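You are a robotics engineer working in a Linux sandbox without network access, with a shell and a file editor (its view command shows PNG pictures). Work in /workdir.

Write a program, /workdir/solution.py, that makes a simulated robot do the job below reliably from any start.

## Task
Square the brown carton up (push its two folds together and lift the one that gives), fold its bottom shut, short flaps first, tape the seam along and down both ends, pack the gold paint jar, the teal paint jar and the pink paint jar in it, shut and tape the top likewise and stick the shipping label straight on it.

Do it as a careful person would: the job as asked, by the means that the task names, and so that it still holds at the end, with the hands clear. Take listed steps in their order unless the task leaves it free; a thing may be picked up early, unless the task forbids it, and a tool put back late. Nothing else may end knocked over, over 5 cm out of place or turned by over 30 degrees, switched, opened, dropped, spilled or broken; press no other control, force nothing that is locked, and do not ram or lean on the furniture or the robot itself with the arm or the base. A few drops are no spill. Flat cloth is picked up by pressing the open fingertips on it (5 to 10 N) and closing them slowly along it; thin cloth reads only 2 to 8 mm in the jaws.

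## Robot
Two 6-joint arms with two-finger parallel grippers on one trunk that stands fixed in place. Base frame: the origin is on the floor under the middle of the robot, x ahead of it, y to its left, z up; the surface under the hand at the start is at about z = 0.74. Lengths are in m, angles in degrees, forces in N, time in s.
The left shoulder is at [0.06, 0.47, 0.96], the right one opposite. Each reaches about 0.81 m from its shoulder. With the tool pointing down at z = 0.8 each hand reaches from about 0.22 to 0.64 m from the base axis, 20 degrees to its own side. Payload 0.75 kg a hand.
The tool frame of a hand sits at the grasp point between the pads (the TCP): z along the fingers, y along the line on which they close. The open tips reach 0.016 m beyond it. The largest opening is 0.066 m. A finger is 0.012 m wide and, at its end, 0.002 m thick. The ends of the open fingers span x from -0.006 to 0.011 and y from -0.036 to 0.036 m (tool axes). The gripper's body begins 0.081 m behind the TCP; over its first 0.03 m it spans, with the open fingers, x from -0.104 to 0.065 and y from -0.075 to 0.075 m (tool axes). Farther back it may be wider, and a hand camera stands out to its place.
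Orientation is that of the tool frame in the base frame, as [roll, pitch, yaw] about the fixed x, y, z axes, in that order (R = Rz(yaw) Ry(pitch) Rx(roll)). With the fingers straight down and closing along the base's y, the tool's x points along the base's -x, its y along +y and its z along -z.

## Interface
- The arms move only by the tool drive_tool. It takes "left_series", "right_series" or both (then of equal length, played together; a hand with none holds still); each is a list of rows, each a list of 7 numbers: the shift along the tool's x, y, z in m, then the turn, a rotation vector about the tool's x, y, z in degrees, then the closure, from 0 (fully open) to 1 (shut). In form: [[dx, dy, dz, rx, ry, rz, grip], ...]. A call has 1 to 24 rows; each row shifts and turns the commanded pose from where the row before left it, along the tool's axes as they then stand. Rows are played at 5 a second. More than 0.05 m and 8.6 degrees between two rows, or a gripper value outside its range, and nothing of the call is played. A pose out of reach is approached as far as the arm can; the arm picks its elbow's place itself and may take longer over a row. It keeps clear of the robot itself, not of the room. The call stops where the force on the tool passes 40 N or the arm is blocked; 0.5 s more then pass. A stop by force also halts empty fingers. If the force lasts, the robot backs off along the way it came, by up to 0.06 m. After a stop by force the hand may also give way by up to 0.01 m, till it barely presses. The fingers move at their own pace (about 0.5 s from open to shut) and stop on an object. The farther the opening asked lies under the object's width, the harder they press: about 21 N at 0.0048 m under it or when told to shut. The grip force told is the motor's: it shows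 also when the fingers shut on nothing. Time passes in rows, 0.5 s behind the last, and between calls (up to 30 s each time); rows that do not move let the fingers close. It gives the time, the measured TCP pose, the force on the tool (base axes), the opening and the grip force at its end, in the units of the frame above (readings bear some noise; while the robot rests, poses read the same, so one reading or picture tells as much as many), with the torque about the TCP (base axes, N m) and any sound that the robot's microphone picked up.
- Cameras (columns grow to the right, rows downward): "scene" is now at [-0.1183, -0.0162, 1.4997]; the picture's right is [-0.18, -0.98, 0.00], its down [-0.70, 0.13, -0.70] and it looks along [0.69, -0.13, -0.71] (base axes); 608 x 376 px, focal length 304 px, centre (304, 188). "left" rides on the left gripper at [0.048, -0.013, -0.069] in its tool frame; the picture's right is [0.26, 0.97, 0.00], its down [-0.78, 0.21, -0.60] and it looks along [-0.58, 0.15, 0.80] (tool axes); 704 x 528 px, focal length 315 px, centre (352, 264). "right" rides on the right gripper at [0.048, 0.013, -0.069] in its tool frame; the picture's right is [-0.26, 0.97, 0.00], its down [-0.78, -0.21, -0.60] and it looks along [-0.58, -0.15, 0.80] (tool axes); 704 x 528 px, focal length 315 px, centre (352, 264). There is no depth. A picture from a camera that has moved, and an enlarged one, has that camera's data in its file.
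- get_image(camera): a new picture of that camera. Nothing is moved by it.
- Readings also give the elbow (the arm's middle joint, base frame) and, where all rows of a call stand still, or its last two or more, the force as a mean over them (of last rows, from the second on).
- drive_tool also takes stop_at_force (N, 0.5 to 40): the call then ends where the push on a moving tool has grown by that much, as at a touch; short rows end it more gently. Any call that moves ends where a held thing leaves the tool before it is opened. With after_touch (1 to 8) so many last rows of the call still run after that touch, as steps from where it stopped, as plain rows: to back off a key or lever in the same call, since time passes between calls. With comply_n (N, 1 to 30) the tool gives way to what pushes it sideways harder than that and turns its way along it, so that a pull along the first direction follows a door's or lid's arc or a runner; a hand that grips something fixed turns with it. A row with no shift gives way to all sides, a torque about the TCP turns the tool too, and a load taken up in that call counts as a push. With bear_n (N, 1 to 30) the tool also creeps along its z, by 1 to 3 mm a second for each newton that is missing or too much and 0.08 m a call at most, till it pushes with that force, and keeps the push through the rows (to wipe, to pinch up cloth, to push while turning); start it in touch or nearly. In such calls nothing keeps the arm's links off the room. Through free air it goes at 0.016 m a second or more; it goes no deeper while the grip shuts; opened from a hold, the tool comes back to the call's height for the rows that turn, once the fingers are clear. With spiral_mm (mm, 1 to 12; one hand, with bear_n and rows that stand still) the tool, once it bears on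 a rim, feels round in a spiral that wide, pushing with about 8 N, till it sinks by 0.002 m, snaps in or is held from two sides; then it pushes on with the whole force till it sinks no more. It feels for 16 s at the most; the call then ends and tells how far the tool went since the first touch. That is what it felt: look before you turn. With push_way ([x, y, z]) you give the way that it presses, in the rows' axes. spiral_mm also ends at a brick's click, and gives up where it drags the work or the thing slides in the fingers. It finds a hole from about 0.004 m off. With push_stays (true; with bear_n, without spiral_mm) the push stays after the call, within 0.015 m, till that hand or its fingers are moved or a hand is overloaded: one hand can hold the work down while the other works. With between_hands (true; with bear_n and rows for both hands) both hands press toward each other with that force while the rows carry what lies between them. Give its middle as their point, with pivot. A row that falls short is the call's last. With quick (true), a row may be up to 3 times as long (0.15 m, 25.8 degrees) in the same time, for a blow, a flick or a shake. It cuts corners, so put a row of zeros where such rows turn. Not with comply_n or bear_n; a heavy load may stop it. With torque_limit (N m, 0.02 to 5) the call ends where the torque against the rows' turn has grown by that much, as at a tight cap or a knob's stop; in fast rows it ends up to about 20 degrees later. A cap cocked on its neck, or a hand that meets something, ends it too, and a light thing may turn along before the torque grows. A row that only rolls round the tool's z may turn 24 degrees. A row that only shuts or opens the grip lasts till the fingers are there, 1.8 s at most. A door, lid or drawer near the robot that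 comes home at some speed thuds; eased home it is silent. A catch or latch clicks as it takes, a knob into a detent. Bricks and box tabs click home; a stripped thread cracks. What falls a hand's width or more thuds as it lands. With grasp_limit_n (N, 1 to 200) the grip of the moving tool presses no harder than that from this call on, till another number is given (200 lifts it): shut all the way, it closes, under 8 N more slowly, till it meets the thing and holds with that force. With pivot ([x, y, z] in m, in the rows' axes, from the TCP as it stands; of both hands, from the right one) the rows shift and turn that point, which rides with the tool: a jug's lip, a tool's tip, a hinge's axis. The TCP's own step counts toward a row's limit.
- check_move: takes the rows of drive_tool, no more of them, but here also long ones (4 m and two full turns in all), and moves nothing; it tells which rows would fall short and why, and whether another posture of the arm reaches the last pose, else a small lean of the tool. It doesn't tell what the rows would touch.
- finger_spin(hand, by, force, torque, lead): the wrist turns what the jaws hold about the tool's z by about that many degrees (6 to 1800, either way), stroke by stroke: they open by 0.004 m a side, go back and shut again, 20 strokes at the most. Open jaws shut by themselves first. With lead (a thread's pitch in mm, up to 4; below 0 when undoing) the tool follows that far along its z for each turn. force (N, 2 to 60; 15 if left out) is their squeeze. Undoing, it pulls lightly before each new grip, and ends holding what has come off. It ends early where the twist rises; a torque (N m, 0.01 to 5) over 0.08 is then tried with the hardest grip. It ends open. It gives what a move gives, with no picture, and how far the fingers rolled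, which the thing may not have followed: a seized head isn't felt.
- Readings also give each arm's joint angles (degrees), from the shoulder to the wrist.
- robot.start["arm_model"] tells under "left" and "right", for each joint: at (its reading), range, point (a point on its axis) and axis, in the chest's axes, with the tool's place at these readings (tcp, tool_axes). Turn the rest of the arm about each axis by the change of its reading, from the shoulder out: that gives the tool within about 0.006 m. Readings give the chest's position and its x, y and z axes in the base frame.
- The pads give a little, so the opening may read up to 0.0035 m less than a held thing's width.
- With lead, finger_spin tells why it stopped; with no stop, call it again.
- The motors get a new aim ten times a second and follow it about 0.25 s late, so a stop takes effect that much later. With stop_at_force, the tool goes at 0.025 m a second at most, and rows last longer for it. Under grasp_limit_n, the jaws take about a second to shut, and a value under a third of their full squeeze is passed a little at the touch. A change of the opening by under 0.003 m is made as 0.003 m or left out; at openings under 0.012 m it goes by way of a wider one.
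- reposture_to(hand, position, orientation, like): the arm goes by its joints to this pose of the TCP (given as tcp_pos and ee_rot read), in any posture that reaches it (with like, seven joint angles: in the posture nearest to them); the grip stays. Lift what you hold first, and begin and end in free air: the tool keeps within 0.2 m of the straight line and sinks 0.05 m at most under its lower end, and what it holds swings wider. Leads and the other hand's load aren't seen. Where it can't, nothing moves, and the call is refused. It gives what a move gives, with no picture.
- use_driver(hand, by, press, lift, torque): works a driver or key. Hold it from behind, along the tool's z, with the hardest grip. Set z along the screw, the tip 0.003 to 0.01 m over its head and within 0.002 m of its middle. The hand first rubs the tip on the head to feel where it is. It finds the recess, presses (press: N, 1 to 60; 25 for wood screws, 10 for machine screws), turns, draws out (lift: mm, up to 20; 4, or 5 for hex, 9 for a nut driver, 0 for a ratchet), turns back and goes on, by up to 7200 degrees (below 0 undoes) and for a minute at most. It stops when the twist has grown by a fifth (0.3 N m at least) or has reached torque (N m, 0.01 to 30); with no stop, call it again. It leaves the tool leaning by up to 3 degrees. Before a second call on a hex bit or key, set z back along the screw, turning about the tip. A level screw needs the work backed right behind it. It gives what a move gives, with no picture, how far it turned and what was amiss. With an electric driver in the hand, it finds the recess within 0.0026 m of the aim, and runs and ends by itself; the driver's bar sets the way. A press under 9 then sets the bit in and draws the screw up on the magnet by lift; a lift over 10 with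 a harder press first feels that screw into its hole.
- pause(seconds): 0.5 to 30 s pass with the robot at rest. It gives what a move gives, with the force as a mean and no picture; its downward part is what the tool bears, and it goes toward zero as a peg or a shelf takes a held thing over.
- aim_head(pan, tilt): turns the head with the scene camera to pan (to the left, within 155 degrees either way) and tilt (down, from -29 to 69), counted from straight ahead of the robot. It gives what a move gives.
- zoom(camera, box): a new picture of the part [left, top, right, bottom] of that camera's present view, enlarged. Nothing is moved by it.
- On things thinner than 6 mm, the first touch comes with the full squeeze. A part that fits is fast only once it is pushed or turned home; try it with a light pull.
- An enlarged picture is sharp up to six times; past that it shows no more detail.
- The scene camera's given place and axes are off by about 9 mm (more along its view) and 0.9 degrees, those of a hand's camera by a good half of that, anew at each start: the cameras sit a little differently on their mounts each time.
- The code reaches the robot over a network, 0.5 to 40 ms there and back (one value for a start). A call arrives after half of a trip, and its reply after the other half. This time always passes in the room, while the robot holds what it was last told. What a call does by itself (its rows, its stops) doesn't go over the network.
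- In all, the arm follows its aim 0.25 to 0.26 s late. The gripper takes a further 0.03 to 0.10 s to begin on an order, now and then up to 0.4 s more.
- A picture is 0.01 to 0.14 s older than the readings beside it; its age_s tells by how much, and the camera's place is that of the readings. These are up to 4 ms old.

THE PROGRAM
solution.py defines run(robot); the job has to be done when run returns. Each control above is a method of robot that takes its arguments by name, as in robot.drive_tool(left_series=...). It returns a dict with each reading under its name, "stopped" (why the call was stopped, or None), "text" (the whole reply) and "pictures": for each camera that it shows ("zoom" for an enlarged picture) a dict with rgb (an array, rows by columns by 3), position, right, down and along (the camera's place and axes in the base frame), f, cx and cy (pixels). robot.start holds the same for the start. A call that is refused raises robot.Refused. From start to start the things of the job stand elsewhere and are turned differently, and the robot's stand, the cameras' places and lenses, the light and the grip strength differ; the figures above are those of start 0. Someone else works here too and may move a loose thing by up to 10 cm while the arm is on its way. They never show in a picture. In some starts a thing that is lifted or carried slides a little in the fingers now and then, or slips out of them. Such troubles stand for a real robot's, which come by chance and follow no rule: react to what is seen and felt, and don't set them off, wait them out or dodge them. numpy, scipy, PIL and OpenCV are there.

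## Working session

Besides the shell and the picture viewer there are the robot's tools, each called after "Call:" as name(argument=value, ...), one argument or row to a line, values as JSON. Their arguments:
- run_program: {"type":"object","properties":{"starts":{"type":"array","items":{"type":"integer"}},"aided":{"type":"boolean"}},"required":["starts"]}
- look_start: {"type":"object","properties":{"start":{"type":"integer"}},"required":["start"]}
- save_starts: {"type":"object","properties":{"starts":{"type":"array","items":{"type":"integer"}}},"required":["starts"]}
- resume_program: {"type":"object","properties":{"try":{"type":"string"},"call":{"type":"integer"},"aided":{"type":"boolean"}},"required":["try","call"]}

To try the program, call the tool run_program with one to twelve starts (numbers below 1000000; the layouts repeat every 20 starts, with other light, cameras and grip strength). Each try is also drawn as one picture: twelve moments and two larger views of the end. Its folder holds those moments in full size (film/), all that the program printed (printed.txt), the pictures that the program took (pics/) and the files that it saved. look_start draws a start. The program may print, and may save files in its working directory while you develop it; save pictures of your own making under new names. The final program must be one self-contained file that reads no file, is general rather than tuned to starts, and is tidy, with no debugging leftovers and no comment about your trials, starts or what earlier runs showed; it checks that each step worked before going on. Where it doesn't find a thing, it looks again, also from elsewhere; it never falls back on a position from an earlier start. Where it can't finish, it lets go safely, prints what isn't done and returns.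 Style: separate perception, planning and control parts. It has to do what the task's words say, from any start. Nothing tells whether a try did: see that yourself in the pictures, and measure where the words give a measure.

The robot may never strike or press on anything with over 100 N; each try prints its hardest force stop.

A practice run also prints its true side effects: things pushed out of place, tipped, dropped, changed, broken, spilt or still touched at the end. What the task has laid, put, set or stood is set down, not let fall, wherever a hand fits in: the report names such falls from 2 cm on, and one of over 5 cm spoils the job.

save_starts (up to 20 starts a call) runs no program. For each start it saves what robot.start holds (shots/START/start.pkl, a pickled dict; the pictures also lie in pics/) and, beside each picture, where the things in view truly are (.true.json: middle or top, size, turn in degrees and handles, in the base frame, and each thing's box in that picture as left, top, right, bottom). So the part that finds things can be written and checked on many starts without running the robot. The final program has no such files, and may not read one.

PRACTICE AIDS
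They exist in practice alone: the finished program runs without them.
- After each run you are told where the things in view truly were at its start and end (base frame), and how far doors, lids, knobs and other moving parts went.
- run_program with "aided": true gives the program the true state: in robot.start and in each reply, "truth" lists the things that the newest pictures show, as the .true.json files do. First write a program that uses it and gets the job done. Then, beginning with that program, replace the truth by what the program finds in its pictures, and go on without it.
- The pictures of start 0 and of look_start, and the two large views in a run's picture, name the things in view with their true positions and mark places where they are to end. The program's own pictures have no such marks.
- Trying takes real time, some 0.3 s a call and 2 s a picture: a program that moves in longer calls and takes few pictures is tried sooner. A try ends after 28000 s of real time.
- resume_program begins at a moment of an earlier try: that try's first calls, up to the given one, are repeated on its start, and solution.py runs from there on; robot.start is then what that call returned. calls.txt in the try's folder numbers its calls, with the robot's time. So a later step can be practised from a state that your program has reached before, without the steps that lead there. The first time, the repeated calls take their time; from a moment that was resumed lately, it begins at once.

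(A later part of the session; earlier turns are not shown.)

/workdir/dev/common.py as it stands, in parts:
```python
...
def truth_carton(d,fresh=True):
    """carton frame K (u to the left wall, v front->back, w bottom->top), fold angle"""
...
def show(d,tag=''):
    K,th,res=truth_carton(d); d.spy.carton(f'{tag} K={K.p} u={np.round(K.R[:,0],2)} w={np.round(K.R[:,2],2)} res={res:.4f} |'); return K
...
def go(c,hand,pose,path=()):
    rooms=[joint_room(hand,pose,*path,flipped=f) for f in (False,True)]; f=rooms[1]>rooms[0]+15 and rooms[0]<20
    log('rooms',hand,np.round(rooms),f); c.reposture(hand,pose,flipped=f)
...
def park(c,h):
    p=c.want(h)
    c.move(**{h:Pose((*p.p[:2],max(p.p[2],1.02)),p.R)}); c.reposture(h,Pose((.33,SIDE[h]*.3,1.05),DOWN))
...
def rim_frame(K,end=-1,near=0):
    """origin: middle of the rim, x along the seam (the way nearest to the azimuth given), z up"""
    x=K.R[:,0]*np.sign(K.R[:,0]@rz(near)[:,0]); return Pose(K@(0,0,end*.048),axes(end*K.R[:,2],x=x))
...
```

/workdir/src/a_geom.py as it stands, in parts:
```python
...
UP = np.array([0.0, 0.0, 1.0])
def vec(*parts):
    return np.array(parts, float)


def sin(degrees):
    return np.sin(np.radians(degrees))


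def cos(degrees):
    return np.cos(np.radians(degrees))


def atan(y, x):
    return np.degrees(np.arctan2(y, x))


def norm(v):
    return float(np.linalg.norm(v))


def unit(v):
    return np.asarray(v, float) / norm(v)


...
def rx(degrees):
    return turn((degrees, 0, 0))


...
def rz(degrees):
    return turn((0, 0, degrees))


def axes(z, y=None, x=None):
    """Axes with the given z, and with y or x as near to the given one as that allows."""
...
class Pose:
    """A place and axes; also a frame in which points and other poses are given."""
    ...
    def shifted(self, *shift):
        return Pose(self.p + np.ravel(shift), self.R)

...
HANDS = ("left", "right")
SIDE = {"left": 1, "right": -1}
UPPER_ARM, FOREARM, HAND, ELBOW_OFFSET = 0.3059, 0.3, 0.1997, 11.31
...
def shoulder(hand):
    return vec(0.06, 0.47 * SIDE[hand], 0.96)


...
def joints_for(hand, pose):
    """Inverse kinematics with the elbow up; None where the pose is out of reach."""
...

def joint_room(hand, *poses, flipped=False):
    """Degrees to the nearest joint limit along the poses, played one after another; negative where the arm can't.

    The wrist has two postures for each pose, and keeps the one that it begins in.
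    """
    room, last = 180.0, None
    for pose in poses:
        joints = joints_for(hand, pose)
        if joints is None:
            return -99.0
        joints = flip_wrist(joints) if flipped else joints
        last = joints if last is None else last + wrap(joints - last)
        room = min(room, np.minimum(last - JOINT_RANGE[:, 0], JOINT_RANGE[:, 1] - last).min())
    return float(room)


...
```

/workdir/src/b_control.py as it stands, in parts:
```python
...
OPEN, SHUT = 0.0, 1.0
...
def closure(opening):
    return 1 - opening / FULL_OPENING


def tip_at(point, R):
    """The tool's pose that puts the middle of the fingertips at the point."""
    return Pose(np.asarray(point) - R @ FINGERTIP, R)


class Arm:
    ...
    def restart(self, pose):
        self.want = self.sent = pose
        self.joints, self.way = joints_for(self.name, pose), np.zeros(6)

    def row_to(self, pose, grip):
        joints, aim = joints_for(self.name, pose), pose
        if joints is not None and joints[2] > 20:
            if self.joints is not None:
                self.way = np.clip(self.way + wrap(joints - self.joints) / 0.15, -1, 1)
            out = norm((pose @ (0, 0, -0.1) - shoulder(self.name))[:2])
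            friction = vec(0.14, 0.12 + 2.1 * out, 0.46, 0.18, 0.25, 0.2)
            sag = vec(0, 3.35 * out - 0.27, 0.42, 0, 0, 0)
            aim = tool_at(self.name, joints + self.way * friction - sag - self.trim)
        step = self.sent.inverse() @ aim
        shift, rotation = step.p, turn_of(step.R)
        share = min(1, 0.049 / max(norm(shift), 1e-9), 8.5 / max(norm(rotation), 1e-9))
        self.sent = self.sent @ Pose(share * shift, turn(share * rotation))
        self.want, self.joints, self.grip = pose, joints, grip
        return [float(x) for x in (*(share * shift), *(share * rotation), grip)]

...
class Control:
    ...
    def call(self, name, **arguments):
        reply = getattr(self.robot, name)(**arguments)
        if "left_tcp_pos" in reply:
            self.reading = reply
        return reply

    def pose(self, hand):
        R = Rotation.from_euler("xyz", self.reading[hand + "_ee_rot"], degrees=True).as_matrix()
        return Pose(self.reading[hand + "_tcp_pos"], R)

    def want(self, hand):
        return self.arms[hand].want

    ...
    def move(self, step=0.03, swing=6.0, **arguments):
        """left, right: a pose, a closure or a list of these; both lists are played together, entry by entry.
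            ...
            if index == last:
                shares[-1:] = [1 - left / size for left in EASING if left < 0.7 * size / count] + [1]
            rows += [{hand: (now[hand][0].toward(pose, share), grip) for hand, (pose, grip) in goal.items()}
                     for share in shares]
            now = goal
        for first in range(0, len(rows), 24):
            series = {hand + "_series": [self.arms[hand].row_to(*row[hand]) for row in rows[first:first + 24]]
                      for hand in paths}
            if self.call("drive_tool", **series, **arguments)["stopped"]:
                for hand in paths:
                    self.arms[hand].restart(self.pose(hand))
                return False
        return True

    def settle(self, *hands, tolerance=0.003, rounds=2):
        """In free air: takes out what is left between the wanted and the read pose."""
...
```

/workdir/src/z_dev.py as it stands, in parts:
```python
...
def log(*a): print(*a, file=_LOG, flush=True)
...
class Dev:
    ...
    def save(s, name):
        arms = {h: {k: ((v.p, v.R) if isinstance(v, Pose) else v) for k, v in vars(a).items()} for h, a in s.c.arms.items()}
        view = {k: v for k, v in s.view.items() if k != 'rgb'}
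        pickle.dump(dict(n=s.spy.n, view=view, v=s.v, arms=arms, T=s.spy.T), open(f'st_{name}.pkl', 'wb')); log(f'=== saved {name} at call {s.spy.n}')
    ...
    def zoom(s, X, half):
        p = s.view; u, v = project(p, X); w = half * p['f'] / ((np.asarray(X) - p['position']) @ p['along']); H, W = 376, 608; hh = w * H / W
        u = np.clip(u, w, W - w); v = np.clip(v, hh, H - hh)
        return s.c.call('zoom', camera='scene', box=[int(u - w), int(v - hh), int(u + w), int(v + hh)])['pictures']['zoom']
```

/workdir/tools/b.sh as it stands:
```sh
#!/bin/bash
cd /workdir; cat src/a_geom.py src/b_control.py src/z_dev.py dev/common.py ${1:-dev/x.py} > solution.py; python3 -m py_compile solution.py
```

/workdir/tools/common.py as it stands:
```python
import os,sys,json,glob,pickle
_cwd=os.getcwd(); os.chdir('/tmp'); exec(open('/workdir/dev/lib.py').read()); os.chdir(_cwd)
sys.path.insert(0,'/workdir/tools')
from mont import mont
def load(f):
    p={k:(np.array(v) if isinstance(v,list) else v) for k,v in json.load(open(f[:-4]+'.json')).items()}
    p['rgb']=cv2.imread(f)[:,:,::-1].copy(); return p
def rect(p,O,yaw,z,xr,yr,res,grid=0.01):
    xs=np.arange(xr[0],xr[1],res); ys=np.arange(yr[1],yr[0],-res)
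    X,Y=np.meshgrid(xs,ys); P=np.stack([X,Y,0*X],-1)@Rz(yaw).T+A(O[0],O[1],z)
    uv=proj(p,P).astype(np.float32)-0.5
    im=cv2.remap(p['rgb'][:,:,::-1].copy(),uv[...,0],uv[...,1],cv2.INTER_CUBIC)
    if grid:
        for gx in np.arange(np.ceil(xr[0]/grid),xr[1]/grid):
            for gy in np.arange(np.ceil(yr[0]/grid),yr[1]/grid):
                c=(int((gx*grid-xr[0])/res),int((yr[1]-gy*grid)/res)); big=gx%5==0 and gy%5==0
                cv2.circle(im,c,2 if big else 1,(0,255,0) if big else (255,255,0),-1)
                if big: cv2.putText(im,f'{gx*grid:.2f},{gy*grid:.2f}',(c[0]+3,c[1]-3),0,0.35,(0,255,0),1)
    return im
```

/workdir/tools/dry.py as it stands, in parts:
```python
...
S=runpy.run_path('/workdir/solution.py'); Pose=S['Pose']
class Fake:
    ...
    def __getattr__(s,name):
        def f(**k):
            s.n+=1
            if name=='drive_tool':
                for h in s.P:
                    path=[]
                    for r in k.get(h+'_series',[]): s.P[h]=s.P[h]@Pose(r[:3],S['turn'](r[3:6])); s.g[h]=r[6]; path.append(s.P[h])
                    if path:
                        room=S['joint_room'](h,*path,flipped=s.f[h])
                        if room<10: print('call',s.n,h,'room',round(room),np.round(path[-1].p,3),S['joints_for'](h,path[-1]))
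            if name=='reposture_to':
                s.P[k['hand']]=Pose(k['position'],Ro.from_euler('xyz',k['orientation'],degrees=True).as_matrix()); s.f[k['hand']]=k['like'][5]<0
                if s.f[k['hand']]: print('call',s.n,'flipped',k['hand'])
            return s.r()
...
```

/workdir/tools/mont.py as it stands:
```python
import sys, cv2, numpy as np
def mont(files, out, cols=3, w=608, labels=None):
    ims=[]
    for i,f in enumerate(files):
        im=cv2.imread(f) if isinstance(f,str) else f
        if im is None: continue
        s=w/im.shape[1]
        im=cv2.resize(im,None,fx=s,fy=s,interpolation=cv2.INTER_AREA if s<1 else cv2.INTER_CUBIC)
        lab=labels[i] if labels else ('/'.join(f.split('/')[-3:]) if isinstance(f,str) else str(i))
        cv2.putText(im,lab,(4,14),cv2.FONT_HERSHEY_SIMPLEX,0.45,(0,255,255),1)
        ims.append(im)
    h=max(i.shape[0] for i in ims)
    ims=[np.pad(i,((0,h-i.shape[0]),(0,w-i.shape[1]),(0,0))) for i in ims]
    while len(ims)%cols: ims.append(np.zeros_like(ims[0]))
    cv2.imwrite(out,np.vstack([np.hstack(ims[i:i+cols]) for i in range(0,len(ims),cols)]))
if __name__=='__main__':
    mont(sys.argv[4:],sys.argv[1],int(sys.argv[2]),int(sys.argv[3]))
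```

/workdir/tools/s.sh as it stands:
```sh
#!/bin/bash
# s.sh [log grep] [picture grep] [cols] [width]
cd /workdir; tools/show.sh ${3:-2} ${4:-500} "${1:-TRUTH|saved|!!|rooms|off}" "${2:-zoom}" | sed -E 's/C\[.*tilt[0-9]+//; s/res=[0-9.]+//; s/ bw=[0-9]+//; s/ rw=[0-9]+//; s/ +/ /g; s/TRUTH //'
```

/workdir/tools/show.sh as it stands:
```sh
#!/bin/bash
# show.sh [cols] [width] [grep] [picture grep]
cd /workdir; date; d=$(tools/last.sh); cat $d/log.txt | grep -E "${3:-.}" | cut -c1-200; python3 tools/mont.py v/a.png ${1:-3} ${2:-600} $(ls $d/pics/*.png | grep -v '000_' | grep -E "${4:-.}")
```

View /workdir/v/a.png

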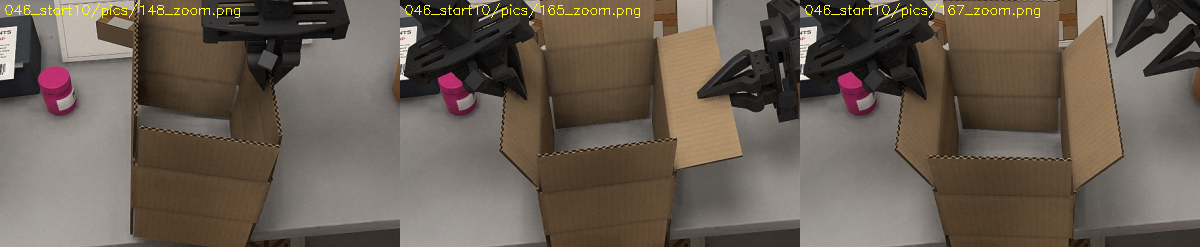

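```bash
cd /workdir
cat >> dev/common.py <<'E'
def short_tip(U,e,a,r,y=.025,tilt=15,h='right',up=0):
    s=SIDE[h]; R=axes((0,-s*sin(tilt),-cos(tilt)),y=(0,1,0)); t=.0035+.006*abs(cos(min(a,90)))
    return U@tip_at((e*(.11-r*sin(a)+t*cos(a)),-s*y,-.004+r*cos(a)+t*sin(a)+up),R)
E
cat > dev/x.py <<'E'
def run(robot):
    d=Dev(robot,'/workdir/runs/046_start10/st_squared.pkl'); c=d.c
    K=show(d,'start'); U=rim_frame(K); U=Pose(U.p,rz(U.yaw))
    T=lambda e,a,r,**k:short_tip(U,e,a,r,**k)
    c.move(right=[SHUT,c.want('right').shifted(0,-.02,.05)])
    for e,tops in ((1,(95,120,140)),(-1,(140,))):
        c.move(right=[T(e,-25,.07,up=.05),T(e,-25,.06)]); c.settle('right'); show(d,'outside')
        for top in tops:
            if top==tops[0]:
                for a in (10,35,60): c.move(right=T(e,a,.052),step=.008); show(d,f'flap {a}')
            c.move(right=[T(e,a,.052) for a in np.arange(75,top,15)]+[T(e,top,.052)],step=.008); show(d,f'flap {top}')
            if top==140: d.zoom(U.p,.22)
            c.move(right=[T(e,a,.052) for a in np.arange(top-15,20,-15)],step=.008); show(d,f'RES back from {top}')
        c.move(right=T(e,20,.06,up=.04))
    c.call('pause',seconds=10); show(d,'RES 10 s later'); d.zoom(U.p,.22); d.save('shorts')
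E
tools/b.sh; python3 tools/dry.py
```

```text
call 2 right room -99 [ 0.511 -0.02   0.953] None
call 3 right room -99 [ 0.511 -0.02   0.953] None
call 4 right room -99 [ 0.511 -0.02   0.953] None
call 5 right room -99 [ 0.478 -0.018  0.957] None
call 6 right room -99 [ 0.455 -0.015  0.984] [45.6576 47.9877 30.6373 10.2501 88.5339 50.7686]
call 15 right room -99 [ 0.467 -0.016  1.004] None
call 16 right room -99 [0.226 0.002 0.965] [68.2099 20.4007 81.5625  6.6954 64.8963 70.6587]
dry ok 27 calls
```

Call:
resume_program(
  try="runs/046_start10",
  call=131,
  aided=true,
)

```text
start 10: the program ran to its end; ended at 289 s after 27 calls; force stops 0; side effects: order carton back bottom is still touched; picture: runs/047_start10/film.png
truly, at the start (base frame, m): brown carton middle [0.402, 0.021, 0.742], turned -88.0 degrees; gold paint jar middle [0.402, 0.213, 0.772], turned -104.0 degrees; brown carton inside top [0.36, 0.02, 0.818], turned -88.0 degrees; teal paint jar middle [0.441, 0.288, 0.772], turned -21.0 degrees; pink paint jar middle [0.544, 0.166, 0.772], turned 41.0 degrees; shipping label middle [0.601, 0.278, 0.815], turned -87.0 degrees; brown carton back bottom flap middle [0.32, -0.131, 0.751], turned to 0.0 degrees (shut 90.0, open 0.0); brown carton back wall middle [0.406, -0.129, 0.751], turned to 178.0 degrees (shut 90.0, open 0.0); brown carton front bottom flap middle [0.316, 0.019, 0.742], turned to 0.0 degrees (shut 90.0, open 0.0); brown carton left bottom flap middle [0.319, 0.054, 0.748], turned to 0.0 degrees (shut 90.0, open 0.0); brown carton left wall middle [0.401, 0.056, 0.748], turned to 2.0 degrees (shut 90.0, open 0.0); brown carton back top flap middle [0.492, -0.127, 0.751], turned to 0.0 degrees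 (shut 90.0, open 0.0); brown carton front top flap middle [0.488, 0.023, 0.742], turned to 0.0 degrees (shut 90.0, open 0.0); brown carton left top flap middle [0.484, 0.058, 0.748], turned to 0.0 degrees (shut 90.0, open 0.0); purple t-shirt middle [0.449, 0.453, 0.761], its own corners (two of the hem, then the upper outer ends) [[0.406, 0.445, 0.745], [0.392, 0.472, 0.742], [0.435, 0.408, 0.741], [0.392, 0.527, 0.741]], the middle of its top edge [0.488, 0.442, 0.746], 27% lying open; label feeder middle [0.627, 0.279, 0.777], turned -87.0 degrees
truly, at the end (base frame, m): brown carton middle [0.354, -0.109, 0.87], turned -4.0 degrees; gold paint jar middle [0.337, 0.337, 0.772], turned -93.0 degrees; brown carton inside top [0.36, -0.031, 0.909], turned -4.0 degrees; teal paint jar middle [0.502, 0.326, 0.772], turned -21.0 degrees; pink paint jar middle [0.554, 0.181, 0.772], turned 31.0 degrees; shipping label middle [0.601, 0.278, 0.815], turned -87.0 degrees; brown carton back bottom flap middle [0.378, 0.061, 0.947], turned to -22.2 degrees (shut 90.0, open 0.0); brown carton back wall middle [0.377, 0.043, 0.864], turned to 94.2 degrees (shut 90.0, open 0.0); brown carton left bottom flap middle [0.251, -0.02, 0.949], turned to -4.6 degrees (shut 90.0, open 0.0); brown carton right bottom flap middle [0.483, -0.039, 0.949], turned to -8.6 degrees (shut 90.0, open 0.0); brown carton right wall middle [0.477, -0.042, 0.867], turned to 85.8 degrees (shut 90.0, open 0.0); brown carton left wall middle [0.254, -0.024, 0.867], turned to 85.8 degrees (shut 90.0, open 0.0); brown carton back top flap middle [0.377, 0.041, 0.778], turned to -2.7 degrees (shut 90.0, open 0.0); brown carton front bottom flap middle [0.352, -0.129, 0.949], turned to -38.5 degrees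 (shut 90.0, open 0.0); brown carton right top flap middle [0.477, -0.045, 0.785], turned to -1.2 degrees (shut 90.0, open 0.0); brown carton left top flap middle [0.254, -0.027, 0.785], turned to 1.0 degrees (shut 90.0, open 0.0)
truly, parts that move: brown carton back bottom flap turns from 90 (shut) to 0 (open) degrees: 0 at the start, -24.2 to 0.1 on the way, -22.2 at the end; brown carton back wall turns from 90 (shut) to 0 (open) degrees: 178 at the start, 54.7 to 178 on the way, 94.2 at the end; brown carton front bottom flap turns from 90 (shut) to 0 (open) degrees: 0 at the start, -74.1 to 8.6 on the way, -38.5 at the end; brown carton left bottom flap turns from 90 (shut) to 0 (open) degrees: 0 at the start, -4.8 to 0 on the way, -4.6 at the end; brown carton left wall turns from 90 (shut) to 0 (open) degrees: 2 at the start, 2 to 125.3 on the way, 85.8 at the end; brown carton back top flap turns from 90 (shut) to 0 (open) degrees: 0 at the start, -2.7 to 0.9 on the way, -2.7 at the end; brown carton front top flap turns from 90 (shut) to 0 (open) degrees: 0 at the start, -1 to 5 on the way, -0.7 at the end; brown carton left top flap turns from 90 (shut) to 0 (open) degrees: 0 at the start, 0 to 1.1 on the way, 1 at the end
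```

```bash
cd /workdir; tools/s.sh 'TRUTH|saved|!!|rooms|off|shear|Error|Trouble' zoom 3 400
```

```text
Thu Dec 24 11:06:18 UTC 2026
 start K=[ 0.3654 -0.032 0.867 ] u=[-1. 0.08 0. ] w=[-0. -0.04 -1. ] | bbf=-22 btf=-2 fbf=-39 lbf=-5 lw=86 rbf=-9 rtf=-1
 !! None ['right hand out of reach, approached as far as the arm can: row 7 (row 7: the arm is stretched; short by 0.017 m and 2.0 degrees)']
 outside K=[ 0.3654 -0.0321 0.867 ] u=[-1. 0.08 0. ] w=[-0. -0.04 -1. ] | bbf=-22 btf=-2 fbf=-39 lbf=-5 ltf=1 lw=86 rbf=-9 rtf=-
 flap 10 K=[ 0.3654 -0.0322 0.867 ] u=[-1. 0.08 0. ] w=[-0. -0.04 -1. ] | bbf=-22 btf=-2 fbf=-38 lbf=-5 ltf=1 lw=86 rbf=-9 rtf=-
 flap 35 K=[ 0.3655 -0.0323 0.867 ] u=[-1. 0.08 -0. ] w=[-0. -0.04 -1. ] | bbf=-22 btf=-2 fbf=-38 lbf=-5 ltf=1 lw=86 rbf=-9 rtf=-
 flap 60 K=[ 0.3655 -0.0325 0.867 ] u=[-1. 0.08 -0. ] w=[-0. -0.04 -1. ] | bbf=-22 btf=-2 fbf=-38 lbf=-5 ltf=1 lw=86 rbf=-9 rtf=-
 flap 95 K=[ 0.3655 -0.0325 0.867 ] u=[-1. 0.08 -0. ] w=[-0. -0.04 -1. ] | bbf=-22 btf=-2 fbf=-38 lbf=-5 lw=86 rbf=-9 rtf=-1
 RES back from 95 K=[ 0.3655 -0.0327 0.867 ] u=[-1. 0.08 -0. ] w=[-0. -0.04 -1. ] | bbf=-22 btf=-2 fbf=-38 lbf=-5 ltf=1 lw=86 rbf
 flap 120 K=[ 0.3655 -0.0327 0.867 ] u=[-1. 0.08 -0. ] w=[-0. -0.04 -1. ] | bbf=-22 btf=-2 fbf=-38 lbf=-5 lw=86 rbf=-9 rtf=-1 rw=
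 RES back from 120 K=[ 0.3655 -0.0327 0.867 ] u=[-1. 0.08 -0. ] w=[-0. -0.04 -1. ] | bbf=-22 btf=-2 fbf=-38 lbf=-5 ltf=1 lw=86 rb
 flap 140 K=[ 0.3655 -0.0328 0.867 ] u=[-1. 0.08 -0. ] w=[-0. -0.04 -1. ] | bbf=-22 btf=-2 fbf=-38 lbf=-5 lw=86 rbf=-9 rtf=-1 rw=
 RES back from 140 K=[ 0.3655 -0.033 0.867 ] u=[-1. 0.08 -0. ] w=[-0. -0.04 -1. ] | bbf=-22 btf=-3 fbf=-38 lbf=-5 ltf=1 lw=86 rb
 outside K=[ 0.3655 -0.033 0.867 ] u=[-1. 0.08 -0. ] w=[-0. -0.04 -1. ] | bbf=-22 btf=-3 fbf=-38 lbf=-5 ltf=1 lw=86 rbf=-9 rtf=-
 flap 10 K=[ 0.3655 -0.033 0.867 ] u=[-1. 0.08 -0. ] w=[-0. -0.04 -1. ] | bbf=-22 btf=-3 fbf=-38 lbf=-5 ltf=1 lw=86 rbf=-9 rtf=-
 flap 35 K=[ 0.3655 -0.033 0.867 ] u=[-1. 0.08 -0. ] w=[-0. -0.04 -1. ] | bbf=-22 btf=-3 fbf=-38 lbf=-5 ltf=1 lw=86 rbf=-9 rtf=-
 flap 60 K=[ 0.3655 -0.033 0.867 ] u=[-1. 0.08 -0. ] w=[-0. -0.04 -1. ] | bbf=-22 btf=-3 fbf=-38 lbf=-5 ltf=1 lw=86 rbf=-9 rtf=-
 flap 140 K=[ 0.3655 -0.033 0.867 ] u=[-1. 0.08 -0. ] w=[-0. -0.04 -1. ] | bbf=-22 btf=-3 fbf=-38 lbf=-5 ltf=1 lw=86 rbf=-9
 RES back from 140 K=[ 0.3655 -0.033 0.867 ] u=[-1. 0.08 -0. ] w=[-0. -0.04 -1. ] | bbf=-22 btf=-3 fbf=-38 lbf=-5 ltf=1 lw=86 rb
 RES 10 s later K=[ 0.3655 -0.033 0.867 ] u=[-1. 0.08 -0. ] w=[-0. -0.04 -1. ] | bbf=-22 btf=-3 fbf=-38 lbf=-5 ltf=1 lw=86 rbf=-
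=== saved shorts at call 158
```

View /workdir/v/a.png

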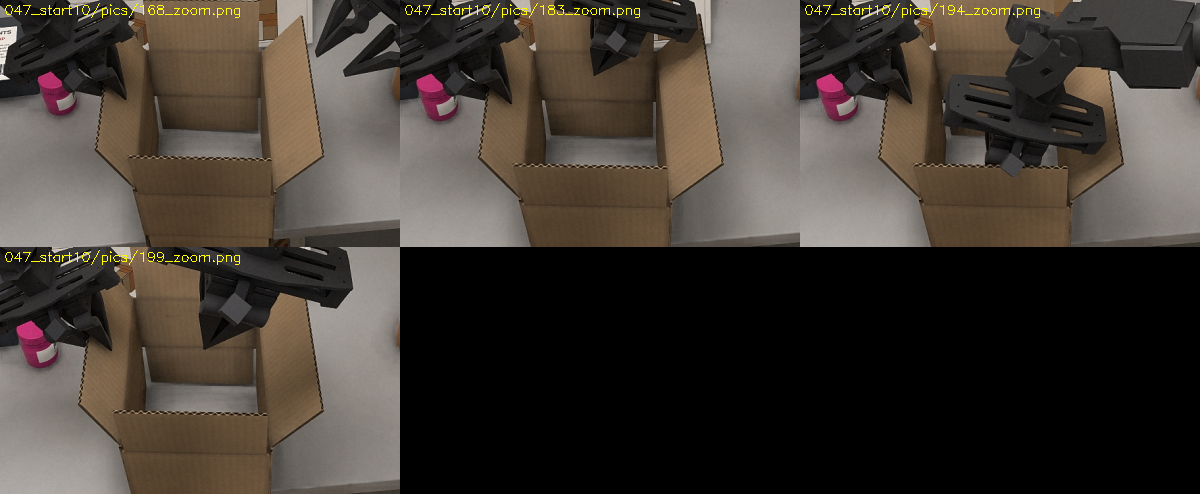

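```bash
cd /workdir; grep '^#' runs/047_start10/log.txt | cut -c1-110 | sed -n '1,6p;14,20p'
```

```text
#132 t=234.9 r p=[ 0.38  -0.209  1.043] e=[ 0 -1  0] r=[0 0 0] F=[-1  1 -6] w=0.0 g=17 room=61
#133 t=237.0 r p=[ 0.491 -0.06   1.032] e=[-21 -39  55] r=[6 0 1] F=[-5 -5  0] w=0.0 g=16 room=-99
#134 t=237.7 r p=[ 0.491 -0.06   1.032] e=[-22 -39  55] r=[5 0 1] F=[-4 -4  0] w=0.0 g=16 room=-99
#135 t=238.4 r p=[ 0.491 -0.06   1.032] e=[-22 -39  55] r=[5 0 1] F=[-4 -4  1] w=0.0 g=16 room=-99
#136 t=240.1 r p=[ 0.46  -0.055  1.015] e=[-19 -37  36] r=[4 2 1] F=[19 15  6] w=0.0 g=16 room=-99
#137 t=241.4 r p=[ 0.435 -0.055  1.044] e=[-21 -39  70] r=[ 6 -1  1] F=[16 14  6] w=0.0 g=16 room=20
#146 t=261.7 r p=[ 0.443 -0.059  1.081] e=[-24 -42  55] r=[5 0 1] F=[-15 -15 -10] w=0.0 g=17 room=-99
#147 t=265.0 r p=[ 0.205 -0.04   1.04 ] e=[-21 -42  63] r=[ 6 -1  1] F=[0 2 6] w=0.0 g=16 room=51
#148 t=265.8 r p=[ 0.212 -0.033  1.031] e=[-14 -35  54] r=[ 5 -2  0] F=[ -2 -11  -5] w=0.0 g=17 room=51
#149 t=266.5 r p=[ 0.212 -0.034  1.031] e=[-15 -36  54] r=[ 4 -1  0] F=[ -4 -10  -5] w=0.0 g=16 room=51
#150 t=268.2 r p=[ 0.243 -0.036  1.034] e=[-16 -36  55] r=[ 4 -1  0] F=[ -7 -10  -5] w=0.0 g=16 room=49
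#151 t=269.5 r p=[ 0.266 -0.039  1.027] e=[-16 -36  53] r=[ 4 -1  0] F=[ -7 -11  -4] w=0.0 g=16 room=47
#152 t=271.0 r p=[ 0.286 -0.037  1.012] e=[-15 -33  54] r=[ 4 -1  0] F=[-6 -8 -1] w=0.0 g=16 room=45
```

```bash
cd /workdir; python3 - <<'E'
s=open('src/b_control.py').read()
s=s.replace('''        joints, aim = joints_for(self.name, pose), pose
''','''        aim = within_reach(self.name, pose)
        joints = joints_for(self.name, aim)
''')
s=s.replace('''            if self.call("drive_tool", **series, **arguments)["stopped"]:
                for hand in paths:
                    self.arms[hand].restart(self.pose(hand))
                return False
''','''            reply = self.call("drive_tool", **series, **arguments)
            for hand in paths:
                if reply["stopped"] or f"{hand} hand out of reach" in reply["text"]:
                    self.arms[hand].restart(self.pose(hand))
            if reply["stopped"]:
                return False
''')
s=s.replace('''        joints = joints_for(hand, pose)
        like =''','''        pose = within_reach(hand, pose)
        joints = joints_for(hand, pose)
        like =''')
open('src/b_control.py','w').write(s)
s=open('src/a_geom.py').read()
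s=s.replace('''def joint_room(''','''def within_reach(hand, pose):
    """The pose itself, or the nearest one with the same axes that the arm reaches."""
    wrist = pose @ (0, 0, -HAND) - shoulder(hand)
    return pose.shifted(-unit(wrist) * max(0.0, norm(wrist) - (UPPER_ARM + FOREARM - 0.006)))


def joint_room(''')
open('src/a_geom.py','w').write(s)
s=open('dev/common.py').read()
s=s.replace("R=axes((0,-s*sin(tilt),-cos(tilt)),y=(0,1,0)); t=.0035","R=axes((.33,-s*sin(tilt),-cos(tilt)),y=(0,1,0)); t=.0035")
open('dev/common.py','w').write(s)
s=open('dev/x.py').read()
s=s.replace("[T(e,-25,.07,up=.05),T(e,-25,.06)]","[T(e,-25,.07,up=.03),T(e,-25,.06)]")
open('dev/x.py','w').write(s)
s=open('tools/dry.py').read()
s=s.replace("if room<10: print(","if room<10 or max(S['norm'](S['within_reach'](h,P).p-P.p) for P in path)>0 or min(S['joints_for'](h,P)[2] for P in path)<30: print(")
open('tools/dry.py','w').write(s)
E
grep -n "orientation = " -A4 src/b_control.py; tools/b.sh; python3 tools/dry.py
```

```text
127:        orientation = Rotation.from_matrix(pose.R).as_euler("xyz", degrees=True)
128-        pose = within_reach(hand, pose)
129-        joints = joints_for(hand, pose)
130-        like = np.insert(flip_wrist(joints) if flipped else joints, 2, 0)
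131-        self.call("reposture_to", hand=hand, position=pose.p.tolist(), orientation=orientation.tolist(),
call 2 right room 20 [ 0.506 -0.019  0.988] [46.7301 45.0196 37.3426 -4.6302 73.4274 49.3498]
dry ok 27 calls
```

Call:
resume_program(
  try="runs/046_start10",
  call=131,
  aided=true,
)

```text
start 10: the program ran to its end; ended at 287 s after 23 calls; force stops 0; side effects: order carton back bottom is still touched; picture: runs/048_start10/film.png
truly, at the start (base frame, m): brown carton middle [0.402, 0.021, 0.742], turned -88.0 degrees; gold paint jar middle [0.402, 0.213, 0.772], turned -104.0 degrees; brown carton inside top [0.36, 0.02, 0.818], turned -88.0 degrees; teal paint jar middle [0.441, 0.288, 0.772], turned -21.0 degrees; pink paint jar middle [0.544, 0.166, 0.772], turned 41.0 degrees; shipping label middle [0.601, 0.278, 0.815], turned -87.0 degrees; brown carton back bottom flap middle [0.32, -0.131, 0.751], turned to 0.0 degrees (shut 90.0, open 0.0); brown carton back wall middle [0.406, -0.129, 0.751], turned to 178.0 degrees (shut 90.0, open 0.0); brown carton front bottom flap middle [0.316, 0.019, 0.742], turned to 0.0 degrees (shut 90.0, open 0.0); brown carton left bottom flap middle [0.319, 0.054, 0.748], turned to 0.0 degrees (shut 90.0, open 0.0); brown carton left wall middle [0.401, 0.056, 0.748], turned to 2.0 degrees (shut 90.0, open 0.0); brown carton back top flap middle [0.492, -0.127, 0.751], turned to 0.0 degrees (shut 90.0, open 0.0); brown carton front top flap middle [0.488, 0.023, 0.742], turned to 0.0 degrees (shut 90.0, open 0.0); brown carton left top flap middle [0.484, 0.058, 0.748], turned to 0.0 degrees (shut 90.0, open 0.0); purple t-shirt middle [0.449, 0.453, 0.761], its own corners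 (two of the hem, then the upper outer ends) [[0.406, 0.445, 0.745], [0.392, 0.472, 0.742], [0.435, 0.408, 0.741], [0.392, 0.527, 0.741]], the middle of its top edge [0.488, 0.442, 0.746], 27% lying open; label feeder middle [0.627, 0.279, 0.777], turned -87.0 degrees
truly, at the end (base frame, m): brown carton middle [0.361, -0.114, 0.897], turned -5.0 degrees; gold paint jar middle [0.337, 0.337, 0.772], turned -93.0 degrees; brown carton inside top [0.369, -0.03, 0.918], turned -5.0 degrees; teal paint jar middle [0.502, 0.326, 0.772], turned -21.0 degrees; pink paint jar middle [0.554, 0.181, 0.772], turned 31.0 degrees; shipping label middle [0.601, 0.278, 0.815], turned -87.0 degrees; brown carton back bottom flap middle [0.379, 0.063, 0.939], turned to -12.1 degrees (shut 90.0, open 0.0); brown carton left bottom flap middle [0.258, -0.01, 0.957], turned to -2.0 degrees (shut 90.0, open 0.0); brown carton back wall middle [0.377, 0.034, 0.858], turned to 91.1 degrees (shut 90.0, open 0.0); brown carton right bottom flap middle [0.471, -0.029, 0.956], turned to 17.6 degrees (shut 90.0, open 0.0); brown carton left wall middle [0.258, -0.031, 0.878], turned to 88.9 degrees (shut 90.0, open 0.0); brown carton front bottom flap middle [0.361, -0.117, 0.979], turned to -37.9 degrees (shut 90.0, open 0.0); brown carton right wall middle [0.48, -0.05, 0.878], turned to 88.9 degrees (shut 90.0, open 0.0); brown carton back top flap middle [0.374, 0.009, 0.776], turned to 5.5 degrees (shut 90.0, open 0.0); brown carton right top flap middle [0.48, -0.071, 0.798], turned to -1.3 degrees (shut 90.0, open 0.0); brown carton left top flap middle [0.255, -0.051, 0.798], turned to -1.4 degrees (shut 90.0, open 0.0)
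truly, parts that move: brown carton back bottom flap turns from 90 (shut) to 0 (open) degrees: 0 at the start, -22.5 to 0 on the way, -12.1 at the end; brown carton back wall turns from 90 (shut) to 0 (open) degrees: 178 at the start, 51.5 to 178 on the way, 91.1 at the end; brown carton front bottom flap turns from 90 (shut) to 0 (open) degrees: 0 at the start, -38.6 to 0 on the way, -37.9 at the end; brown carton left bottom flap turns from 90 (shut) to 0 (open) degrees: 0 at the start, -4.7 to 1.8 on the way, -2 at the end; brown carton left wall turns from 90 (shut) to 0 (open) degrees: 2 at the start, 2 to 128.5 on the way, 88.9 at the end; brown carton back top flap turns from 90 (shut) to 0 (open) degrees: 0 at the start, -2.2 to 17.4 on the way, 5.5 at the end; brown carton front top flap turns from 90 (shut) to 0 (open) degrees: 0 at the start, -0.7 to 0 on the way, -0.7 at the end; brown carton left top flap turns from 90 (shut) to 0 (open) degrees: 0 at the start, -2.4 to 2.2 on the way, -1.4 at the end
```

```bash
cd /workdir; tools/s.sh 'TRUTH|saved|!!|rooms|off|shear|Error|Trouble' zoom 4 300 | sed -E 's/ u=\[[^]]*\]//; s/ [lrbf]tf=-?[0-3]\b//g'
```

```text
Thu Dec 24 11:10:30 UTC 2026
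 start K=[ 0.3654 -0.032 0.867 ] w=[-0. -0.04 -1. ] | bbf=-22 fbf=-39 lbf=-5 lw=86 rbf=-9
 outside K=[ 0.3606 -0.0313 0.867 ] w=[-0. -0.04 -1. ] | bbf=-22 fbf=-38 lbf=-5 lw=82 rbf=-7 rtf=-
 flap 10 K=[ 0.331 -0.0189 0.8671] w=[-0. -0.05 -1. ] | bbf=-22 fbf=-38 lbf=-5 lw=59 rbf=-1 
 flap 35 K=[ 0.331 -0.0187 0.867 ] w=[-0. -0.05 -1. ] | bbf=-22 fbf=-38 lbf=-5 lw=59 rbf=12 rtf=-
 flap 60 K=[ 0.331 -0.0188 0.867 ] w=[-0. -0.05 -1. ] | bbf=-22 fbf=-38 lbf=-5 lw=59 rbf=28 r
 flap 95 K=[ 0.3309 -0.018 0.8667] w=[-0. -0.04 -1. ] | bbf=-22 fbf=-38 lbf=-5 lw=58 rbf=39
 RES back from 95 K=[ 0.3325 -0.025 0.8779] w=[-0.02 -0.21 -0.98] | bbf=-14 fbf=-38 lbf=-5 lw=58 
 flap 120 K=[ 0.3307 -0.02 0.8709] w=[-0.03 -0.15 -0.99] | bbf=-19 btf=15 fbf=-38 lbf=-5 lw=52 rbf=31 rtf
 RES back from 120 K=[ 0.3393 -0.0262 0.8763] w=[-0.01 -0.22 -0.98] | bbf=-14 fbf=-38 lbf=-5 lw=61 r
 flap 140 K=[ 0.3325 -0.0164 0.8685] w=[-0.02 -0.14 -0.99] | bbf=-21 btf=17 fbf=-38 lbf=-5 lw=48 rbf=31 rtf
 RES back from 140 K=[ 0.3375 -0.0239 0.8754] w=[ 0. -0.24 -0.97] | bbf=-13 btf=5 fbf=-38 lbf=-5 lw=57 rbf=18 
 outside K=[ 0.3479 -0.034 0.8775] w=[ 0. -0.24 -0.97] | bbf=-13 btf=5 fbf=-38 lbf=-3 lw=70 rbf=18 rtf
 flap 10 K=[ 0.3717 -0.04 0.879 ] w=[ 0. -0.24 -0.97] | bbf=-13 btf=5 fbf=-38 lbf=-1 lw=88 rbf=18 rtf=
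 flap 35 K=[ 0.3945 -0.0388 0.8785] w=[-0. -0.24 -0.97] | bbf=-13 btf=5 fbf=-38 lw=106 rbf=18
 flap 60 K=[ 0.4165 -0.0305 0.8766] w=[ 0. -0.24 -0.97] | bbf=-13 btf=5 fbf=-38 lbf=2 lw=123 rbf=18
 flap 140 K=[ 0.4218 -0.0257 0.8745] w=[-0.01 -0.26 -0.97] | bbf=-11 btf=7 fbf=-38 lbf=-2 lw=128 rbf=18 r
 RES back from 140 K=[ 0.3975 -0.0375 0.878 ] w=[-0.02 -0.27 -0.96] | bbf=-11 btf=6 fbf=-38 lbf=-2 lw=109
 RES 10 s later K=[ 0.3691 -0.0403 0.8779] w=[-0.02 -0.25 -0.97] | bbf=-12 btf=6 fbf=-38 lbf=-2 lw=89 rbf
=== saved shorts at call 154
```

View /workdir/v/a.png

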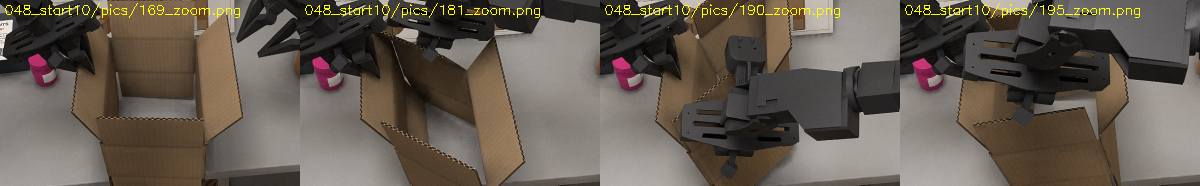

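```bash
cd /workdir; grep -E '^#.* l p' runs/044_start10/log.txt | sed -n '2,9p' | cut -c1-120; cat runs/044_start10/calls.txt | sed -n '112,124p' | cut -c1-150; ls runs/044_start10/film; python3 tools/mont.py v/a.png 3 500 runs/044_start10/film/0[3-8]*
```

```text
#116 t=205.3 l p=[0.393 0.085 1.013] e=[ 0 -1 15] r=[-1 -1  0] F=[-8  7 11] w=0.0488 g=0 room=52
#117 t=206.0 l p=[0.393 0.082 1.012] e=[ 0 -3 14] r=[-2 -1  0] F=[-3  2 20] w=0.048 g=0 room=52
#118 t=206.7 l p=[0.393 0.084 1.012] e=[ 0 -2 13] r=[-1 -1  0] F=[-4  1 24] w=0.0478 g=0 room=52
#119 t=209.0 l p=[0.39  0.072 0.94 ] e=[ -3   4 -21] r=[2 2 0] F=[2 0 5] w=0.0 g=17 room=48
#120 t=210.2 l p=[0.39  0.077 0.939] e=[ -3   4 -20] r=[2 1 0] F=[ 11 -10   1] w=0.0 g=18 room=50
#121 t=212.5 l p=[0.355 0.076 0.941] e=[  1   6 -19] r=[2 1 0] F=[10 -6  2] w=0.0 g=17 room=55
#122 t=214.6 l p=[0.378 0.078 0.94 ] e=[ -2   4 -19] r=[ 2  1 -1] F=[-8  6  0] w=0.0 g=17 room=52
#125 t=219.3 l p=[0.337 0.068 0.939] e=[  0   7 -21] r=[2 1 0] F=[ 9 -8  1] w=0.0 g=17 room=55
112 201.3 s drive_tool
113 202.8 s drive_tool
114 202.8 s zoom
115 204.0 s reposture_to
116 205.3 s drive_tool
117 206.0 s drive_tool
118 206.7 s drive_tool
119 209.0 s drive_tool
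120 210.2 s drive_tool
121 212.5 s drive_tool
122 214.6 s drive_tool
123 216.3 s drive_tool
124 217.2 s drive_tool
00_183s.png
01_183s.png
02_193s.png
03_193s.png
04_204s.png
05_204s.png
06_216s.png
07_216s.png
08_228s.png
09_228s.png
10_232s.png
11_232s.png
```

View /workdir/v/a.png

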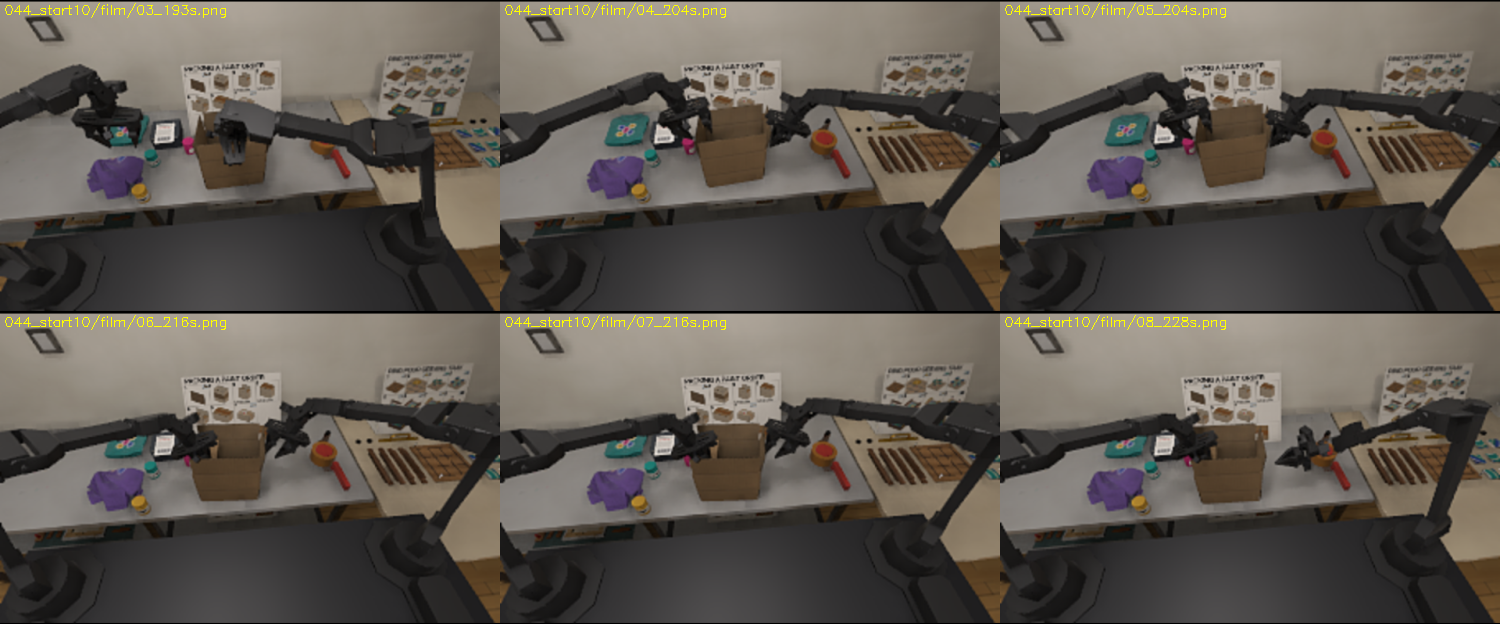

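```bash
cd /workdir; cat >> dev/common.py <<'E'
def end_frame(V,e,shear=0):
    """frame on the hinge of a short flap: y outward, z up; V: rim frame whose y is normal to the short walls"""
    return V@Pose((e*.11*sin(shear),e*(.11*cos(shear)+.0017),-.004),np.eye(3) if e>0 else rz(180))
def wall_frame(d,end=-1):
    K,th,_=truth_carton(d); n=K.R@vec(sin(th),cos(th),0); n*=np.sign(n[1]); u=K.R[:,0]*np.sign(K.R[:,0]@n)
    V=Pose(K@(0,0,end*.048),axes(UP,y=n)); return V,atan(u@V.R[:,0],u@V.R[:,1])
def edge_grip(E,e,out=0,back=0,tilt=None,deep=.02):
    tilt=out if tilt is None else tilt
    return E@Pose((0,0,0),rx(-out))@Pose((0,0,.075),rx(out-tilt))@Pose((0,0,back-deep),axes(-UP,y=(0,e,0)))
def push_tip(E,e,a,r,tilt=25,up=0):
    R=axes((0,-sin(tilt),-cos(tilt)),x=(0,-1,0)); t=.0035+.006*cos(min(a,90))
    return E@Pose(vec(0,-.0017-r*sin(a)+t*cos(a),r*cos(a)+t*sin(a)+up)-R@(0,0,.016),R)
E
cat > dev/x.py <<'E'
def run(robot):
    d=Dev(robot,'/workdir/runs/042_start10/st_tumbled.pkl'); c=d.c
    park(c,'left'); park(c,'right')
    K=show(d,'start'); V,sh=wall_frame(d); V2=Pose((.39,0,V.p[2])); log('shear',sh)
    G=lambda h,V,sh,out,back=0,tilt=None:edge_grip(end_frame(V,SIDE[h],sh),SIDE[h],out,back,tilt)
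    for h in HANDS: go(c,h,G(h,V,sh,7,.06,12))
    c.move(**{h:[OPEN,G(h,V,sh,7,.045,12)] for h in HANDS}); c.settle(*HANDS); c.move(**{h:[G(h,V,sh,7,0,12),SHUT] for h in HANDS},step=.01); show(d,'pinched')
    c.move(**{h:G(h,V2,sh,12) for h in HANDS},step=.01); way=-np.sign(sh)
    for top in (50,):
        c.move(**{h:[G(h,V2,way*t,12) for t in np.linspace(0,top,5)] for h in HANDS},step=.01); show(d,f'shear {top}')
        c.move(**{h:[G(h,V2,way*t,12) for t in np.linspace(top,0,5)] for h in HANDS},step=.01); show(d,'back')
    c.move(**{h:[G(h,V2,0,0),OPEN,G(h,V2,0,0,.06,15)] for h in HANDS},step=.01); show(d,'RES released'); d.save('square')
    V,sh=wall_frame(d); log('shear',sh)
    T=lambda h,a,r=.052,**k:push_tip(end_frame(V,SIDE[h],sh),SIDE[h],a,r,**k)
    for h in HANDS: go(c,h,T(h,-30,.07,up=.05),[T(h,140)])
    c.move(**{h:[closure(.05),T(h,-25,.06)] for h in HANDS}); c.settle(*HANDS)
    for top in (95,140):
        for a in ((10,30,60) if top<100 else (110,125)): c.move(**{h:T(h,a) for h in HANDS},step=.008); show(d,f'flap {a}')
        c.move(**{h:[T(h,a) for a in (top-15,top)] for h in HANDS},step=.008); show(d,f'flap {top}'); d.zoom(V.p,.22)
        c.move(**{h:[T(h,a) for a in np.arange(top-15,30,-15)] for h in HANDS},step=.008); show(d,f'RES back from {top}'); d.save(f'short{top}')
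    c.move(**{h:T(h,0,.06,up=.06) for h in HANDS}); c.call('pause',seconds=10); show(d,'RES 10 s later'); d.zoom(V.p,.22); d.save('shorts')
E
tools/b.sh; python3 tools/dry.py;  grep -E 'rooms|shear' /tmp/dry/log.txt | grep -v TRUTH; sed -i "s#s/TRUTH //'#s/TRUTH //; s/ [lrbf]tf=-?[0-3]\\\\b//g; s/ (b|r)w=?[0-9]*\$//'#" tools/s.sh; cat tools/s.sh tools/show.sh
```

```text
call 1 left room -2 [0.394 0.128 1.037] [ 34.0061  48.7857  26.5707  37.7309 127.9251  46.8609]
call 3 right room -4 [ 0.409 -0.157  1.042] [ 30.7063  48.2599  26.5707  36.6066 130.3987  44.0477]
dry ok 29 calls
shear -8.736830699745592
rooms left [40.  5.] False
rooms right [43.  4.] False
shear -8.736830699745592
rooms left [39. 18.] False
rooms right [42. 16.] False
#!/bin/bash
# s.sh [log grep] [picture grep] [cols] [width]
cd /workdir; tools/show.sh ${3:-2} ${4:-500} "${1:-TRUTH|saved|!!|rooms|off}" "${2:-zoom}" | sed -E 's/C\[.*tilt[0-9]+//; s/res=[0-9.]+//; s/ bw=[0-9]+//; s/ rw=[0-9]+//; s/ +/ /g; s/TRUTH //; s/ [lrbf]tf=-?[0-3]\b//g; s/ (b|r)w=?[0-9]*$//'
#!/bin/bash
# show.sh [cols] [width] [grep] [picture grep]
cd /workdir; date; d=$(tools/last.sh); cat $d/log.txt | grep -E "${3:-.}" | cut -c1-200; python3 tools/mont.py v/a.png ${1:-3} ${2:-600} $(ls $d/pics/*.png | grep -v '000_' | grep -E "${4:-.}")
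```

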